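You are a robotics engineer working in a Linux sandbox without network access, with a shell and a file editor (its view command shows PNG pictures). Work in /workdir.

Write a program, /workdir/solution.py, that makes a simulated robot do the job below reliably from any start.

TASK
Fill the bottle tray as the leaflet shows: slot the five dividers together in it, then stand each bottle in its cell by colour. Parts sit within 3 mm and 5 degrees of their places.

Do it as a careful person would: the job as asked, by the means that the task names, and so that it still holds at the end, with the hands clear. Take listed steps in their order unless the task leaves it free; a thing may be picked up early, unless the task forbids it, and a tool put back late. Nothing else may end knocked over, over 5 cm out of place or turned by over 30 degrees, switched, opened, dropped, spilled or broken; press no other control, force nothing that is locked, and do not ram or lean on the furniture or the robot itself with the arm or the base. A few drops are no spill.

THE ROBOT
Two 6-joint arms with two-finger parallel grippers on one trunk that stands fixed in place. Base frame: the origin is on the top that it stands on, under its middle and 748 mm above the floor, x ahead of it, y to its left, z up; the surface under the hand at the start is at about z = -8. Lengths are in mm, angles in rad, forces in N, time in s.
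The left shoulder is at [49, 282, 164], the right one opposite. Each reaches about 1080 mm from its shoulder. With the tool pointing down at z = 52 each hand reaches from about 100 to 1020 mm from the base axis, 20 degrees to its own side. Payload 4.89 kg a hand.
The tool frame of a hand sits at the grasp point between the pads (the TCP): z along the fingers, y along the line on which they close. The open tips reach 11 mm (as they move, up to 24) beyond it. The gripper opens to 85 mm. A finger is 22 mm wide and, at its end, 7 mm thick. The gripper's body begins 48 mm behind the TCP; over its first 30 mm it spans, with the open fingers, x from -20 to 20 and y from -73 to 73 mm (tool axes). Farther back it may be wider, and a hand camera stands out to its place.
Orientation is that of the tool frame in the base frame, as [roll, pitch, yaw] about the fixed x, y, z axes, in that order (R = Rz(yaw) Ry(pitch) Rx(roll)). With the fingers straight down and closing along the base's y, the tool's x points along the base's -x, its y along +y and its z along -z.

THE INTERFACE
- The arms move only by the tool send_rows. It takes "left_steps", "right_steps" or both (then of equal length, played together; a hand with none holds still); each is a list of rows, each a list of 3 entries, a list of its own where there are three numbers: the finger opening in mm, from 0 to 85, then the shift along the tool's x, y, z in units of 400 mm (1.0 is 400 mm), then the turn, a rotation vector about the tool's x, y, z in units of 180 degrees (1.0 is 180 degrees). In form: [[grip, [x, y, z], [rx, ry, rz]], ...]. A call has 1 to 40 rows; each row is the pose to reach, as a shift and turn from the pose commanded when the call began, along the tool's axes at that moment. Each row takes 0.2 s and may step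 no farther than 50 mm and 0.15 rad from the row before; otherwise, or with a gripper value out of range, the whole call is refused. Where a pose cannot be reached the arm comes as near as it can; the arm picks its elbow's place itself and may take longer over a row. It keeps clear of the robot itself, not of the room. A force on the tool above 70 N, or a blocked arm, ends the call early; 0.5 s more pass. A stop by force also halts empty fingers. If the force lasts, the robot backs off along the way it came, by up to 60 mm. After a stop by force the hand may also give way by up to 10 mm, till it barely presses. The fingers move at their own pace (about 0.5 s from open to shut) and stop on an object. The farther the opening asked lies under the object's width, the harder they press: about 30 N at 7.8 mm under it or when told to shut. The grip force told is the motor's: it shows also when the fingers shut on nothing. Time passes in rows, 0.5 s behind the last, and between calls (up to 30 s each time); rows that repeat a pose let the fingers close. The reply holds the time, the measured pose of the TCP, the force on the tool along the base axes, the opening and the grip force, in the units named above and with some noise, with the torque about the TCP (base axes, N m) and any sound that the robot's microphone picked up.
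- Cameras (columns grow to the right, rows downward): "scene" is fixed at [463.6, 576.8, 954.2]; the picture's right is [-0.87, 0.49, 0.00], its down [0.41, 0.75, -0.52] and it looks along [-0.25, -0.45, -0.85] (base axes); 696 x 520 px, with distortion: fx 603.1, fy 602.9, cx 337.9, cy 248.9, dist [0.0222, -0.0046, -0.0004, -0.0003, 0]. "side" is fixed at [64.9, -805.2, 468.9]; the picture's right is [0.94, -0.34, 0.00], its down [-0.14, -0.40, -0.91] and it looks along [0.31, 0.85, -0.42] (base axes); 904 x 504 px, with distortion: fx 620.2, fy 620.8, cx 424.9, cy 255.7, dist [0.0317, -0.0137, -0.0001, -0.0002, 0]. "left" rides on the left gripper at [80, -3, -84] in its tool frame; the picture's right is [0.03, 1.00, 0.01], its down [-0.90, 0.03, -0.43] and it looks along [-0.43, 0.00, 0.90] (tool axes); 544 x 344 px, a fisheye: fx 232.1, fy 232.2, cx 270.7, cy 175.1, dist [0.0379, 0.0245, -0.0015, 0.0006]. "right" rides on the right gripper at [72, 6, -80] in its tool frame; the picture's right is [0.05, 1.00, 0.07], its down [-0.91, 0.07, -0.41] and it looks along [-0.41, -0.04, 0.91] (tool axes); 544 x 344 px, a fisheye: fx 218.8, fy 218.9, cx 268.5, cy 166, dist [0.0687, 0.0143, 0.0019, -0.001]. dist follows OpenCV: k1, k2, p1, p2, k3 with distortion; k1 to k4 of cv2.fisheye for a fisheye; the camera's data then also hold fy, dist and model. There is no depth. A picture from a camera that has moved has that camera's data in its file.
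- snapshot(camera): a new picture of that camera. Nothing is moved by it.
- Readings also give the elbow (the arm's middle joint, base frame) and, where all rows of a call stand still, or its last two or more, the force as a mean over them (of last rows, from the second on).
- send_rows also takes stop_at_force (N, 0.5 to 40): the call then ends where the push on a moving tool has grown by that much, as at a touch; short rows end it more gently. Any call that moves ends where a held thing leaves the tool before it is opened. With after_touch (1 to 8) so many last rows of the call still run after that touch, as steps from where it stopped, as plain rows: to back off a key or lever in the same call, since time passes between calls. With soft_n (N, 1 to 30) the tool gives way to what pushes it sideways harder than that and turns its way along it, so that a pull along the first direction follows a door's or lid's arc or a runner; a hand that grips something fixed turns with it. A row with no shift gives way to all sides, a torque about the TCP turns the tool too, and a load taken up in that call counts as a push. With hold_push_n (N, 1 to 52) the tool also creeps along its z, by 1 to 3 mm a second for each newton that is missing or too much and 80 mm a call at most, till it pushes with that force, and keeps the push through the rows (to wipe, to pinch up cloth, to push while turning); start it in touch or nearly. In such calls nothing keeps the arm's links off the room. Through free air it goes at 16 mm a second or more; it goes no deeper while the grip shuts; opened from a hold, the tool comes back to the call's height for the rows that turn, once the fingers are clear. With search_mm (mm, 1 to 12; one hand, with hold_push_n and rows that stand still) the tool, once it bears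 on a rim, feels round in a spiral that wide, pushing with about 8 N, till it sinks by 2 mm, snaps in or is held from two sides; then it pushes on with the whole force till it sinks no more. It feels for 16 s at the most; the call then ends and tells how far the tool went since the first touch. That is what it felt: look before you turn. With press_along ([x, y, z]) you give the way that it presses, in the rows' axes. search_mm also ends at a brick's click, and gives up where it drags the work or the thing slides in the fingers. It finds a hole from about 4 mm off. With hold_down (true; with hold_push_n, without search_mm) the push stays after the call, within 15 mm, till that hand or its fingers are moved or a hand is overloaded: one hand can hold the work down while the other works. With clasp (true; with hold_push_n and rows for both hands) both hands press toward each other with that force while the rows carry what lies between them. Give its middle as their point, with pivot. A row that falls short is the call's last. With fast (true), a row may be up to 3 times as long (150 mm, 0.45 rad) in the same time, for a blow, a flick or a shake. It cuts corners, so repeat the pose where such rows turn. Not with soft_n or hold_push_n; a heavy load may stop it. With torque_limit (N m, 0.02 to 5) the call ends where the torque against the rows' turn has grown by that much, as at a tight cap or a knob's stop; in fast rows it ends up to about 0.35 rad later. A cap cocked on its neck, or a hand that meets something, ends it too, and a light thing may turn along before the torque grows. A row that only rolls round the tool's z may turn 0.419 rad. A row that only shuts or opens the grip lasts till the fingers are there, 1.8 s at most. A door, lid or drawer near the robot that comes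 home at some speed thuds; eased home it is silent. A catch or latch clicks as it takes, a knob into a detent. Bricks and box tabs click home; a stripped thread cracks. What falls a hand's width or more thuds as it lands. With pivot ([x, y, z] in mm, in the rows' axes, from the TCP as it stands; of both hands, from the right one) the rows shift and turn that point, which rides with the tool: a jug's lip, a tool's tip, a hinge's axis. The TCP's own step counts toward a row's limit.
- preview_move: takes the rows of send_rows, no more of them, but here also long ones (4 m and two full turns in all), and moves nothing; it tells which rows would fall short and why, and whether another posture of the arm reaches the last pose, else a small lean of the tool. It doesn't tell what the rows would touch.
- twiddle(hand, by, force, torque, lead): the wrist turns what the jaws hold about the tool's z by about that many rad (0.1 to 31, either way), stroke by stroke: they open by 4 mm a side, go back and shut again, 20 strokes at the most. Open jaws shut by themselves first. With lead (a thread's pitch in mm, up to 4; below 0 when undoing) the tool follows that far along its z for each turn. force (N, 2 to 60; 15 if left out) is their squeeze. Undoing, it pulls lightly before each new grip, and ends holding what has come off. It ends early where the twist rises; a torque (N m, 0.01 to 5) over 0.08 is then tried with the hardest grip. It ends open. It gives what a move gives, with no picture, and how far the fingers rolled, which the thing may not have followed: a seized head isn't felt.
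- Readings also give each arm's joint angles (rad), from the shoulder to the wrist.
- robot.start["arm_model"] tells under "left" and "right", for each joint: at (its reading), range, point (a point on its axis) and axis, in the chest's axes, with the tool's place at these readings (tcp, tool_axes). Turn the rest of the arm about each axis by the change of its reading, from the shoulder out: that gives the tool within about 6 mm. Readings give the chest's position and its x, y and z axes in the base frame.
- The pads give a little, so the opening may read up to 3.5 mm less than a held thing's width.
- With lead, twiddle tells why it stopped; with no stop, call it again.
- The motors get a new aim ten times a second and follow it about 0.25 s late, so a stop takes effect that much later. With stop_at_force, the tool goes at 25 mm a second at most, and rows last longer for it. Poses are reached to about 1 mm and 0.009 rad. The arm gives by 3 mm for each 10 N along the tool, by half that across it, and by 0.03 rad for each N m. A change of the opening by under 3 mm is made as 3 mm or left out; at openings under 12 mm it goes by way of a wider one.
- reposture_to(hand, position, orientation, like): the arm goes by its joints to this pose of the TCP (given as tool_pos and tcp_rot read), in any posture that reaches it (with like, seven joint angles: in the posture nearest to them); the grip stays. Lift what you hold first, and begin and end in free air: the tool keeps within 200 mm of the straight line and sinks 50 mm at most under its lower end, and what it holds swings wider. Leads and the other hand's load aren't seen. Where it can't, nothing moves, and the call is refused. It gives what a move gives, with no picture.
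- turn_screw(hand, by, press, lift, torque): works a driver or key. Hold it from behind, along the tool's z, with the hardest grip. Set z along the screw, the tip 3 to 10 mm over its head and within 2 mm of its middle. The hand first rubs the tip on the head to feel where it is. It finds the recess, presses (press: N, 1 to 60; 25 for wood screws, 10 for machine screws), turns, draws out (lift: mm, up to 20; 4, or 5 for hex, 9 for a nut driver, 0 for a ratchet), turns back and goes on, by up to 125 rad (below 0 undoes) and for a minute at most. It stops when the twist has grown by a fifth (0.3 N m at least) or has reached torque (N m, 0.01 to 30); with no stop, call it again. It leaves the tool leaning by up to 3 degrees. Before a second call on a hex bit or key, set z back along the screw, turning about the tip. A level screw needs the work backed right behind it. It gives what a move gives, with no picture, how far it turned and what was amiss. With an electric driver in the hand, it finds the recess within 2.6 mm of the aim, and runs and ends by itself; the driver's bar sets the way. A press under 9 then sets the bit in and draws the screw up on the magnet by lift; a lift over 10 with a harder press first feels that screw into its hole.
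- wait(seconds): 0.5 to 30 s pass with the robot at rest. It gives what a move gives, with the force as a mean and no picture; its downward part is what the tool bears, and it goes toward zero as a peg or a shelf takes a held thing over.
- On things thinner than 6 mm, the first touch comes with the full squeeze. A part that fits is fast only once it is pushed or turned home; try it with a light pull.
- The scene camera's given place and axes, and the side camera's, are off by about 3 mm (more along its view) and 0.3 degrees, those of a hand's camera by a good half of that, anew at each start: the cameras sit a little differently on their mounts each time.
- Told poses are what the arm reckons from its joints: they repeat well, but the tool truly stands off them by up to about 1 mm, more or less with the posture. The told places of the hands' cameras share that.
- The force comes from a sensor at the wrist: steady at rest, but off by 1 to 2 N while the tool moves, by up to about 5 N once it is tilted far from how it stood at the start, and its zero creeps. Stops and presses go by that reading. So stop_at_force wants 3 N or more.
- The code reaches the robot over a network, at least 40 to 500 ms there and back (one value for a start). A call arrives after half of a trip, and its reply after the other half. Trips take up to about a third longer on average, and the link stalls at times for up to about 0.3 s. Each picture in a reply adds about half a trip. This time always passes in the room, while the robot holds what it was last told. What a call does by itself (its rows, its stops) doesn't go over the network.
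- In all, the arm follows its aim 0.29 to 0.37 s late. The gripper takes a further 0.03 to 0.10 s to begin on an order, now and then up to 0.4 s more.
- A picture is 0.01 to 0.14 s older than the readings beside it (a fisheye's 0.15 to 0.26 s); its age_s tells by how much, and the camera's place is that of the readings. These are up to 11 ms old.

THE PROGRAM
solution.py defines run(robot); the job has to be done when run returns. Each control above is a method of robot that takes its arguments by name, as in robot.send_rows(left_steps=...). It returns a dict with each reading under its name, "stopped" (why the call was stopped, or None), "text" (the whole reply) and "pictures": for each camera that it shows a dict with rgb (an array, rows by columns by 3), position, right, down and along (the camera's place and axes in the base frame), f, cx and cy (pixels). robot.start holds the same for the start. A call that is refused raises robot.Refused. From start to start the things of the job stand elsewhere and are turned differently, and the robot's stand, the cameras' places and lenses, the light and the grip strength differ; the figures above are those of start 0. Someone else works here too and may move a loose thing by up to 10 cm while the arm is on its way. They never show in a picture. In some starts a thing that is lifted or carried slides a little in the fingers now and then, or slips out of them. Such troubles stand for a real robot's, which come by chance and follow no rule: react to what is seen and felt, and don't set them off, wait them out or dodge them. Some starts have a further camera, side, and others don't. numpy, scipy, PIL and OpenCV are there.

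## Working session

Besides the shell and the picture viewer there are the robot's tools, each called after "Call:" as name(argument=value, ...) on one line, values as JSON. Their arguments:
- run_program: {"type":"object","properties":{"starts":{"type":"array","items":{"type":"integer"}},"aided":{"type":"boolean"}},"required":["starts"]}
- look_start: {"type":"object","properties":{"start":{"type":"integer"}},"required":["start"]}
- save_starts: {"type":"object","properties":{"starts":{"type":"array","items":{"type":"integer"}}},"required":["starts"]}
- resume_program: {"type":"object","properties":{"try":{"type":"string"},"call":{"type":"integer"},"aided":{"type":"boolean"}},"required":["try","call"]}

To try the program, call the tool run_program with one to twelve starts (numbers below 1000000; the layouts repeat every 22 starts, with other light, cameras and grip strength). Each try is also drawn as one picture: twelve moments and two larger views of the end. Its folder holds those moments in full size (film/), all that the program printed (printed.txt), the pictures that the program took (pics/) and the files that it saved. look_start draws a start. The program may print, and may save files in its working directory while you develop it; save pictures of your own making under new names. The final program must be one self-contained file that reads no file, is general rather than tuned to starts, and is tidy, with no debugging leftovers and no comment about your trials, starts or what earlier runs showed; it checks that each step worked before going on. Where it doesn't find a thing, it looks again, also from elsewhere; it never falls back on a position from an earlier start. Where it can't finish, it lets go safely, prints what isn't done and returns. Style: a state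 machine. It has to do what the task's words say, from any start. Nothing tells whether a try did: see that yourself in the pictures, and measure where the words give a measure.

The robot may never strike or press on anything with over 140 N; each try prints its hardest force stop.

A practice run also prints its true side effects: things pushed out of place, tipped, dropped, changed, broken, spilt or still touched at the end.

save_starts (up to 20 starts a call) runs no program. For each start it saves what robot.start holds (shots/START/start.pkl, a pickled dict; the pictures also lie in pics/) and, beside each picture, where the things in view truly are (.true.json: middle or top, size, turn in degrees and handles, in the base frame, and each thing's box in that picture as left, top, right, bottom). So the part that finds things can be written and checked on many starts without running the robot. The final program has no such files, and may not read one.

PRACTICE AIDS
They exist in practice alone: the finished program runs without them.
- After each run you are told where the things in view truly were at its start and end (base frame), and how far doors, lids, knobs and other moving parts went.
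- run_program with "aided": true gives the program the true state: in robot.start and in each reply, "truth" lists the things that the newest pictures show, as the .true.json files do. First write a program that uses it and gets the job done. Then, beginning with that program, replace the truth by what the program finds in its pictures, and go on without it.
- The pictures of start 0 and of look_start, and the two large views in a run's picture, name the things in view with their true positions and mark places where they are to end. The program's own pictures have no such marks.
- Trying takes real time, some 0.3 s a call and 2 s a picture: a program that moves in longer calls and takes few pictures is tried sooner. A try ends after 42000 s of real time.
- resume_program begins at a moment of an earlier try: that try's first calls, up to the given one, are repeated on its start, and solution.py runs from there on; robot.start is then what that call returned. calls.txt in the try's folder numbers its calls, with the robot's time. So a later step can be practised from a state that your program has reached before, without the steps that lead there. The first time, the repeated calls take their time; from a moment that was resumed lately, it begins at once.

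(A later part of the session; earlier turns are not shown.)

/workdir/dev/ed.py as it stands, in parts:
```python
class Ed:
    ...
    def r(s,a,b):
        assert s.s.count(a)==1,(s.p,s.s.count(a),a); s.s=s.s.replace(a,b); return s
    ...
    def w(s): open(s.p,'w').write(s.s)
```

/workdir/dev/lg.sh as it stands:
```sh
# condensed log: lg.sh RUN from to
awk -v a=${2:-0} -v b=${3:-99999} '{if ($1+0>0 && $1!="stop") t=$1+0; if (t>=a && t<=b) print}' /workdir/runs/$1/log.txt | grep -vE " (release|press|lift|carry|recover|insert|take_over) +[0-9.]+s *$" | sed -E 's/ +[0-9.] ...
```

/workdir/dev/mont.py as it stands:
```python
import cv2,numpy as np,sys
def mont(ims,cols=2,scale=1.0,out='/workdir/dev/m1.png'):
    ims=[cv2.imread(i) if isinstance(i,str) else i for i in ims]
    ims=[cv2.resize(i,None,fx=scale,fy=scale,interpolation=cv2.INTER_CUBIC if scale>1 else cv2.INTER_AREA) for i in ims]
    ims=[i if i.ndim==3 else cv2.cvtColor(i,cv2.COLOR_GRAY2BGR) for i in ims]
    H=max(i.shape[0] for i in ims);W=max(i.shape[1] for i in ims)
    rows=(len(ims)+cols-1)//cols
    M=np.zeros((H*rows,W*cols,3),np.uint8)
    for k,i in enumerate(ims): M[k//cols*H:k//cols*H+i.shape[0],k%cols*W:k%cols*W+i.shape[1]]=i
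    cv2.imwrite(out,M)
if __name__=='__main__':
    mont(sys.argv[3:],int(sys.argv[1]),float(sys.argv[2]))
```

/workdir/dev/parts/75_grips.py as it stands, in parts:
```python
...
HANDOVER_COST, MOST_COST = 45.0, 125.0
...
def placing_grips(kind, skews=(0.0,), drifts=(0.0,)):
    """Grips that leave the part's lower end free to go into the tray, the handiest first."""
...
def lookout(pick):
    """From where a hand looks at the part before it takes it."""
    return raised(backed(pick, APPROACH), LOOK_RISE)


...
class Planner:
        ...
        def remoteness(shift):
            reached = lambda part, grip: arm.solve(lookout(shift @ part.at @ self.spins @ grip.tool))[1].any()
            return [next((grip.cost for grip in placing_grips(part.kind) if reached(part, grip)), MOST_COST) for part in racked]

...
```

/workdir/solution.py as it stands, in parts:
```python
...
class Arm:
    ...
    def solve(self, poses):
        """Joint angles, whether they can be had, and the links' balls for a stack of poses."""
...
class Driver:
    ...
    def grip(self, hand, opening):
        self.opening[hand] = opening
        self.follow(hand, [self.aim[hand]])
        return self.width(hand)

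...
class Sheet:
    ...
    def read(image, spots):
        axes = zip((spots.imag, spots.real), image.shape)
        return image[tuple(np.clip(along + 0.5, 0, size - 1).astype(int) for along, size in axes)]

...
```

```bash
cd /workdir; for s in 471 31 75; do grep draw_rack runs/043_start$s/log.txt | sed 's/np.float64//g; s/array//g; s/ divider//g; s/ \+/ /g' | cut -c1-900; done; sh dev/lg.sh 043_start75; python dev/mont.py 2 1.0 runs/043_start75/film/00*.png runs/043_start75/film/11*.png runs/043_start471/film/00*.png runs/043_start471/film/11*.png
```

```text
 87 12 draw_rack 20.6s [('short', ([ 350.5, 1260. , 40.5]), (23.3), 'err[ 0.5 -1. -1.5] tilt 0.0/1'), ('short', ([ 331.2, 1291.5, 40.5]), (23.3), 'err[ 0.2 -0.5 -1.5] tilt 0.0/0'), ('long', ([ 317. , 1324.8, 32.5]), (22.3), 'err[-0. -0.2 -1.5] tilt 0.0/0'), ('short', ([ 303.6, 1358.6, 40.5]), (22.8), 'err[ 0.6 -0.4 -1.5] tilt 0.0/0'), ('short', ([ 290.7, 1392.2, 40.5]), (22.9), 'err[ 0.7 0.2 -1.5] tilt 0.0/0')][((0.95), 374), ((0.95), 348), ((0.98), 765), ((0.92), 321), ((0.89), 312)]{((317.0, 1325.0, 34.0), 22.0), ((331.0, 1292.0, 42.0), -157.0), ((350.0, 1261.0, 42.0), -156.0), ((303.0, 1359.0, 42.0), 23.0), ((290.0, 1392.0, 42.0), -157.0)}
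 86 12 draw_rack 19.3s [('short', ([ 350.1, 1263.3, 40. ]), (23.3), 'err[ 0.1 0.3 -0. ] tilt 0.0/0'), ('short', ([ 330.6, 1294.3, 40. ]), (22.7), 'err[ 0.6 0.3 -0. ] tilt 0.0/0'), ('long', ([ 317. , 1327.8, 32. ]), (22.0), 'err[ 0. 0.8 -0. ] tilt 0.0/0'), ('short', ([ 303.6, 1361.5, 40. ]), (22.7), 'err[0.6 0.5 0. ] tilt 0.0/0'), ('short', ([ 290.2, 1395.1, 40. ]), (22.3), 'err[ 0.2 0.1 -0. ] tilt 0.0/0')][((0.95), 353), ((0.93), 318), ((0.96), 675), ((0.94), 291), ((0.98), 274)]{((350.0, 1263.0, 40.0), -157.0), ((290.0, 1395.0, 40.0), -158.0), ((317.0, 1327.0, 32.0), 22.0), ((330.0, 1294.0, 40.0), -157.0), ((303.0, 1361.0, 40.0), 23.0)}
 105 12 draw_rack 22.4s [('short', ([ 349.5, 1263.6, 41.3]), (23.6), 'err[-0.5 -0.4 0.3] tilt 0.0/0'), ('short', ([ 329.6, 1294.6, 41.3]), (23.4), 'err[-0.4 -0.4 0.3] tilt 0.0/0'), ('long', ([ 315.6, 1328.2, 33.3]), (22.6), 'err[-0.4 0.2 0.3] tilt 0.0/0'), ('short', ([ 302.1, 1361.6, 41.3]), (23.1), 'err[0.1 0.6 0.3] tilt 0.0/0'), ('short', ([ 288.7, 1395. , 41.3]), (22.8), 'err[-0.3 0. 0.3] tilt 0.0/0')][((0.96), 357), ((0.95), 324), ((0.99), 693), ((0.97), 290), ((0.97), 275)]{((302.0, 1361.0, 41.0), 23.0), ((316.0, 1328.0, 33.0), 23.0), ((289.0, 1395.0, 41.0), -157.0), ((350.0, 1264.0, 41.0), -156.0), ((330.0, 1295.0, 41.0), -157.0)}
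inject {'until': 5}
 23 0 survey miss [] []
 stop left [ 297.2 1070.5 26.3] F [0.5 0.4 0.9] w 0.0 the force [] short 12.9
 50 7 feel miss [] []
 64 8 calibrate miss [] []
 64 11 choose short at [ 320.6 1287.5 41.3] by left w4 p[20. 58.] dir[ 0.5 -0. -0.9] cost 12.3 
 71 11 approach err[-0. 0.6 0.3] tilt 0.0/0 1.00/0.99/75 d[ 0.4 0.2 -0. 0. -0. -0.3]
 81 12 grasp 
 105 12 draw_rack [('short', ([ 349.5, 1263.6, 41.3]), np.float64(23.6), 'err[-0.5 -0.4 0.3] tilt 0.0/0'), ('short', ([ 329.6, 1294.6, 41.3]), np.float64(23.4), 'err[-0.4
 105 16 choose long at [ 315.6 1328.2 33.3] by left w4 p[48. 46.] dir[-0.3 -0. -1. ] cost 14.8 
 111 16 approach err[ 0.2 -0.2 0.3] tilt 0.0/0 0.95/0.84/179 d[ 0.5 -0.6 0. -0. -0. -0.1]
 121 17 grasp 
 133 17 show err[-0.7 -0.6 0.3] tilt 0.2/0 0.72/0.67/499 d[-0.1 -0.2 0.1 0.2 0.4 -0. ]
 137 20 align err[-0.3 0.3 -0.1] tilt 0.4/1 0.77/0.73/500 d[ 0. 0.1 0. 0.1 0. -0. ] n6 - 
 stop left [ 261.4 1034. 60.6] F [ 0.4 -0.4 0.5] w 4.0 the force [] short 5.7
 154 26 check off [-0. 0.] 1.00/1.00/183 true err[ 0.3 -0.1 0.3] tilt 0.0/0
 154 27 choose short at [ 350.4 1263.5 41.3] by left w4 p[20. 58.] dir[ 0.3 -0. -1. ] cost 8.9 
 161 27 approach err[-0.6 -0.4 0.3] tilt 0.0/0 0.97/0.99/80 d[-0.9 0.5 0. 0. 0. 0.1]
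 171 28 grasp 
 188 28 show err[-0.4 -0.9 1.1] tilt 1.2/0 0.73/0.96/229 d[ 1.2 -0.3 1.3 0.2 -1.3 -0.2]
 192 31 align err[ 0.7 -1.1 1. ] tilt 0.3/1 0.82/0.99/125 d[ 0. 0.3 0. 0.1 -0. 0. ] n6 - 
 stop left [ 360.7 1110.5 107.4] F [ 0.4 -0.2 -1. ] w 4.0 the force [] short 41.8
 202 37 show 
 202 37 align err[ 0.5 -0.4 0.4] tilt 0.5/2 0.84/0.99/110 d[ 0. -0.1 -0. 0. 0. -0. ] n3 - 
 stop left [ 358.4 1113.2 73.5] F [ 0.5 -0.4 0.4] w 4.0 the force [] short 8.2
 stop left [ 352.1 1122.8 98.4] F [-0.5 -0.1 2.4] w 0.0 the force [] short 10.3
 224 40 check off [0.4 0.4] 0.98/0.99/54 true err[-0.8 0.1 0.3] tilt 0.0/1
 224 41 choose short at [ 329.2 1294.4 41.3] by left w4 p[20. 58.] dir[ 0.3 -0. -1. ] cost 8.9 
 229 41 approach err[-0.5 -0.4 0.3] tilt 0.0/0 0.96/0.91/80 d[0.4 0.1 0. 0. 0. 0.1]
 239 42 grasp 
 256 42 show err[-0. -1.1 -0.3] tilt 4.6/3 0.83/0.99/234 d[ 1.1 0. -1.1 0.2 -4.4 -0.1]
 260 45 align err[ 0.3 -1. -1. ] tilt 0.2/1 0.91/1.00/126 d[-0.1 0.1 0. -0.1 -0. 0.1] n6 - 
 stop left [ 324.7 1080. 110.7] F [-0.3 0.1 -0.7] w 4.0 the force [] short 42.8
 270 51 show 
 270 51 align err[ 0.4 -0.9 -0.3] tilt 0.5/2 0.89/0.99/112 d[ 0. 0.1 0. 0. 0. -0.1] n3 - 
 stop left [ 323. 1081.8 74.6] F [-0.3 0.8 1.2] w 4.0 the force [] short 6.7
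 stop left [ 316.6 1091.6 98.1] F [ 0.4 -0.5 2.7] w 0.0 the force [] short 10.2
 293 54 check off [0.5 0.9] 1.00/0.99/54 true err[-1.3 -0.1 0.3] tilt 0.0/1
 293 55 choose short at [ 301.9 1361.9 41.3] by left w4 p[20. 58.] dir[-0.5 -0. -0.9] cost 15.3 
 299 55 approach err[ 0.5 -0.4 0.3] tilt 0.0/0 0.99/0.99/93 d[ 0.4 -0.5 -0. -0. -0. -0.5]
 309 56 grasp 
 328 56 show err[0.3 0.2 2. ] tilt 2.4/1 0.80/0.85/240 d[-1.4 0. 1.1 -0. -2.3 0. ]
 332 59 align err[ 0. -0.6 1.9] tilt 0.5/1 0.93/0.83/55 d[-0. -0.2 0. -0. 0. -0.1] n6 - 
 stop left [ 256. 1079.3 72.7] F [-0.1 0.2 -0.4] w 4.0 the force [] short 9.6
 stop left [ 271.8 1060.6 98.3] F [0.5 0.1 0.5] w 0.0 the force [] short 10.5
 356 65 check off [0.2 0.3] 1.00/0.99/66 true err[-0. 0.1 0.3] tilt 0.0/0
 356 66 choose short at [ 289.2 1395.4 41.3] by left w4 p[20. 58.] dir[-0.7 -0. -0.7] cost 19.7 
 362 66 approach err[-0.1 0. 0.3] tilt 0.0/0 0.93/0.81/60 d[-0.4 -0.2 -0. 0. -0. -0.1]
 372 67 grasp 
 392 67 show err[ 0.9 0.4 -0.1] tilt 0.9/0 0.91/0.98/235 d[-0. -0.1 0.7 -0.1 -0.6 -0.1]
 396 70 align err[-0. -0.4 -0. ] tilt 0.4/1 0.90/0.96/50 d[-0. 0.1 -0.1 0.2 0. -0.1] n6 - 
 stop left [ 221.8 1045.9 69.3] F [-0.2 0. 0. ] w 4.0 the force [] short 6.4
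 stop left [ 233.6 1029.9 96.6] F [-0.5 0.4 0.3] w 0.0 the force [] short 10.5
 419 76 check off [0. 0.5] 0.98/0.99/64 true err[-0.4 -0.7 0.3] tilt 0.0/0
 !! Not in place: red bottle, yellow bottle, green bottle, blue bottle, white bottle, red bottle, yellow bottle, green bottle, blue bottle, white bottle
 423 77 finish 
```

View /workdir/dev/m1.png

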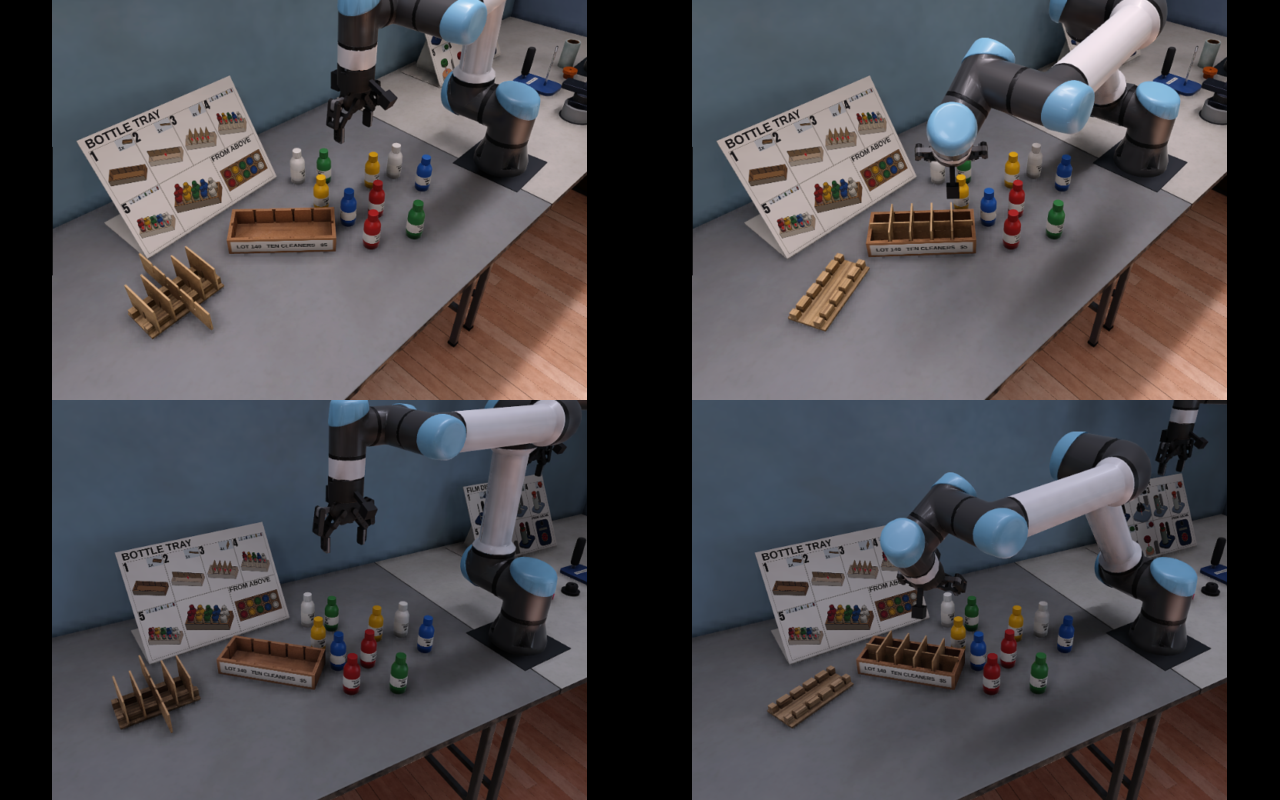

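```bash
cd /workdir/dev; nproc; (timeout 550 python synth.py "[s for s in range(0,100) if s%10<2]" > d1.txt &  timeout 550 python synth.py "[s for s in range(100,200) if s%10<2]" > d2.txt; wait); cat d1.txt d2.txt | sed 's/ b[LR][0-9]*-\?//g' | cut -c1-210
```

```text
2
OK   0 RACK0.4/31 GL13- sL6- sL6- sL11- sL16- t=441 cpu 5 worst 0.7 | tray [ 335 1039] rack [ 336 1335] [] []
FAIL 1 GR- sR- sR- sR- sR- t=402 cpu 12 worst 3.1 | tray [ 305 -999] rack [ 243 -690] [('red bottle', 637, -1169)] []
OK   10 RACK0.4/15 GL11- sL6- sL11- sL16- sL25-k0.13 t=445 cpu 5 worst 0.8 | tray [ 248 1162] rack [ 263 1388] [] []
OK   11 GR- sR- sR- sR- sR- t=412 cpu 4 worst 0.7 | tray [ 314 -843] rack [ 450 -595] [] []
OK   20 RACK-0.3/32 GL6- sL- sL6- sL11- sL16- t=446 cpu 4 worst 0.7 | tray [ 290 1089] rack [ 232 1337] [] []
OK   21 GR- sR- sR- sR- sR- t=423 cpu 5 worst 0.7 | tray [ 243 -922] rack [ 279 -623] [] []
OK   30 GL- sL- sL- sL- sL6- t=408 cpu 3 worst 0.2 | tray [330 989] rack [ 277 1240] [] []
FAIL 31 GR- sR- sR- sR- sR- t=417 cpu 11 worst 2.7 | tray [ 314 -991] rack [ 259 -756] [('red bottle', 663, -1192)] []
FAIL 40  t=21 cpu 3 worst 3.0 | tray [ 257 1229] rack [ 328 1423] [('long divider', 327, 1423)] []
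OK   41 GR- sR- sR- sR- sR- t=415 cpu 4 worst 0.6 | tray [ 210 -884] rack [ 262 -602] [] []
OK   50 GL- sL- sL- sL- sL- t=412 cpu 3 worst 0.2 | tray [295 952] rack [ 275 1217] [] []
OK   51 GR- sR6- sR6- sR- sR- t=420 cpu 4 worst 1.0 | tray [ 204 -852] rack [ 247 -569] [] []
FAIL 60  t=21 cpu 3 worst 2.7 | tray [ 227 1247] rack [ 313 1517] [('long divider', 313, 1517)] []
OK   61 GR- sR- sR- sR- sR- t=413 cpu 6 worst 0.7 | tray [ 260 -953] rack [ 315 -676] [] []
OK   70 RACK0.3/32 GL13- sL6- sL6- sL11- sL11- t=450 cpu 3 worst 0.6 | tray [ 222 1094] rack [ 331 1342] [] []
OK   71 GR- sR- sR- sR- sR- t=427 cpu 5 worst 0.6 | tray [ 269 -884] rack [ 315 -680] [] []
OK   80 GL6- sL- sL- sL11- sL23-d t=419 cpu 4 worst 0.8 | tray [ 287 1016] rack [ 280 1303] [] []
FAIL 81 GR- sR- sR- sR- sR- t=319 cpu 17 worst 5.8 | tray [  338 -1138] rack [ 276 -824] [('red bottle', 674, -1327), ('red bottle', 466, -1460), ('yellow bottle', 398, -1488), ('white bottle', 302, -1540)] []
OK   90 GL- sL- sL- sL- sL6- t=419 cpu 3 worst 0.1 | tray [265 981] rack [ 257 1234] [] []
OK   91 GR- sR- sR- sR- sR- t=416 cpu 3 worst 0.6 | tray [ 215 -798] rack [ 313 -602] [] []
OK   100 RACK-0.2/0 GL11- sL6- sL6- sL16- sL30- t=444 cpu 4 worst 0.6 | tray [ 268 1127] rack [ 207 1384] [] []
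OK   101 GR- sR- sR- sR- sR- t=414 cpu 5 worst 0.6 | tray [ 216 -954] rack [ 222 -640] [] []
FAIL 110  t=21 cpu 3 worst 2.9 | tray [ 220 1223] rack [ 284 1469] [('long divider', 284, 1468)] []
FAIL 111 GR- sR- sR- sR- sR- t=408 cpu 11 worst 2.4 | tray [  305 -1103] rack [ 232 -819] [('red bottle', 648, -1282)] []
OK   120 GL6- sL- sL- sL6- sL11- t=408 cpu 3 worst 0.7 | tray [327 979] rack [ 308 1266] [] []
OK   121 GR- sR- sR- sR- sR- t=432 cpu 3 worst 0.5 | tray [ 281 -954] rack [ 330 -723] [] []
OK   130 GL- sL- sL- sL- sL6- t=416 cpu 3 worst 0.1 | tray [270 990] rack [ 258 1257] [] []
OK   131 GR- sR- sR- sR- sR- t=416 cpu 3 worst 0.5 | tray [ 220 -915] rack [ 194 -704] [] []
FAIL 140  t=21 cpu 3 worst 2.7 | tray [ 245 1173] rack [ 304 1512] [('long divider', 303, 1512)] []
FAIL 141 GR- sR- sR- sR- sR- t=413 cpu 11 worst 2.7 | tray [ 259 -988] rack [ 232 -730] [('red bottle', 630, -1199)] []
OK   150 RACK0.4/16 GL6- sL- sL6- sL6- sL11- t=445 cpu 3 worst 0.6 | tray [ 246 1098] rack [ 259 1323] [] []
OK   151 GR- sR- sR- sR- sR- t=407 cpu 4 worst 0.7 | tray [ 265 -896] rack [ 300 -608] [] []
FAIL 160  t=20 cpu 3 worst 3.1 | tray [ 251 1129] rack [ 323 1418] [('long divider', 323, 1418)] []
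FAIL 161 GR- sR- sR- sR- sR- t=395 cpu 6 worst 1.3 | tray [  335 -1008] rack [ 331 -723] [('red bottle', 688, -1214)] []
OK   170 GL6- sL- sL- sL11- sL16- t=419 cpu 3 worst 0.1 | tray [ 329 1054] rack [ 222 1318] [] []
OK   171 GR- sR- sR- sR- sR- t=421 cpu 6 worst 0.7 | tray [ 232 -961] rack [ 349 -654] [] []
OK   180 GL- sL- sL- sL6- sL6- t=421 cpu 3 worst 0.1 | tray [ 321 1012] rack [ 276 1267] [] []
OK   181 GR- sR6- sR- sR- sR- t=426 cpu 5 worst 0.6 | tray [ 225 -895] rack [ 266 -600] [] []
OK   190 GL- sL- sL- sL- sL- t=417 cpu 3 worst 0.1 | tray [271 897] rack [ 232 1176] [] []
OK   191 GR- sR- sR- sR- sR- t=421 cpu 3 worst 0.4 | tray [ 247 -887] rack [ 339 -637] [] []
```

```bash
cd /workdir/dev; python - <<'EOF'
from ed import Ed
Ed('parts/75_grips.py').r('''        def remoteness(shift):
            reached = lambda part, grip: arm.solve(lookout(shift @ part.at @ self.spins @ grip.tool))[1].any()
            return [next((grip.cost for grip in placing_grips(part.kind) if reached(part, grip)), MOST_COST) for part in racked]
''','''        def remoteness(shift):
            """For each divider, the cost of the handiest grip that reaches it after this shift."""
            reached = lambda part, grip: arm.solve(lookout(shift @ part.at @ self.spins @ grip.tool))[1].any()
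            return [next((grip.cost for grip in placing_grips(part.kind) if reached(part, grip)), MOST_COST) for part in racked]
''').w()
EOF
sh build.sh final; cd ..; awk 'length>130' solution.py; python - <<'EOF'
import ast,re,collections
src=open('/workdir/solution.py').read(); t=ast.parse(src)
words=collections.Counter(re.findall(r'\w+',src))
names=[n.name for n in ast.walk(t) if isinstance(n,(ast.FunctionDef,ast.ClassDef))]+[n.id for n in ast.walk(t) if isinstance(n,ast.Name) and isinstance(n.ctx,ast.Store)]+[n.attr for n in ast.walk(t) if isinstance(n,ast.Attribute) and isinstance(n.ctx,ast.Store)]
print('unused:',{n for n in names if words[n]==1})
EOF
grep -n "truth\|open(\|pickle\|imwrite\|np.load" solution.py; md5sum solution.py; cd dev; (python dry.py 1 2 3 4 5 6 7 8 9 10 > d1.txt & python dry.py 11 12 13 14 15 16 17 18 41 20 21 > d2.txt; wait); cat d1.txt d2.txt | grep -c "is filled"; grep -h "RACK\|!!" d1.txt d2.txt
```

```text
2426 solution.py
unused: set()
ed07f235a4cfd65cf66fa67358bf9dc3  solution.py
20
9 RACK0.4/31 GL13- sL- sL6- sL11- sL16- bL- bL- bL- bL- bL- bL- bL- bL- bL- bL- t=458 cpu 4 worst 0.7
```

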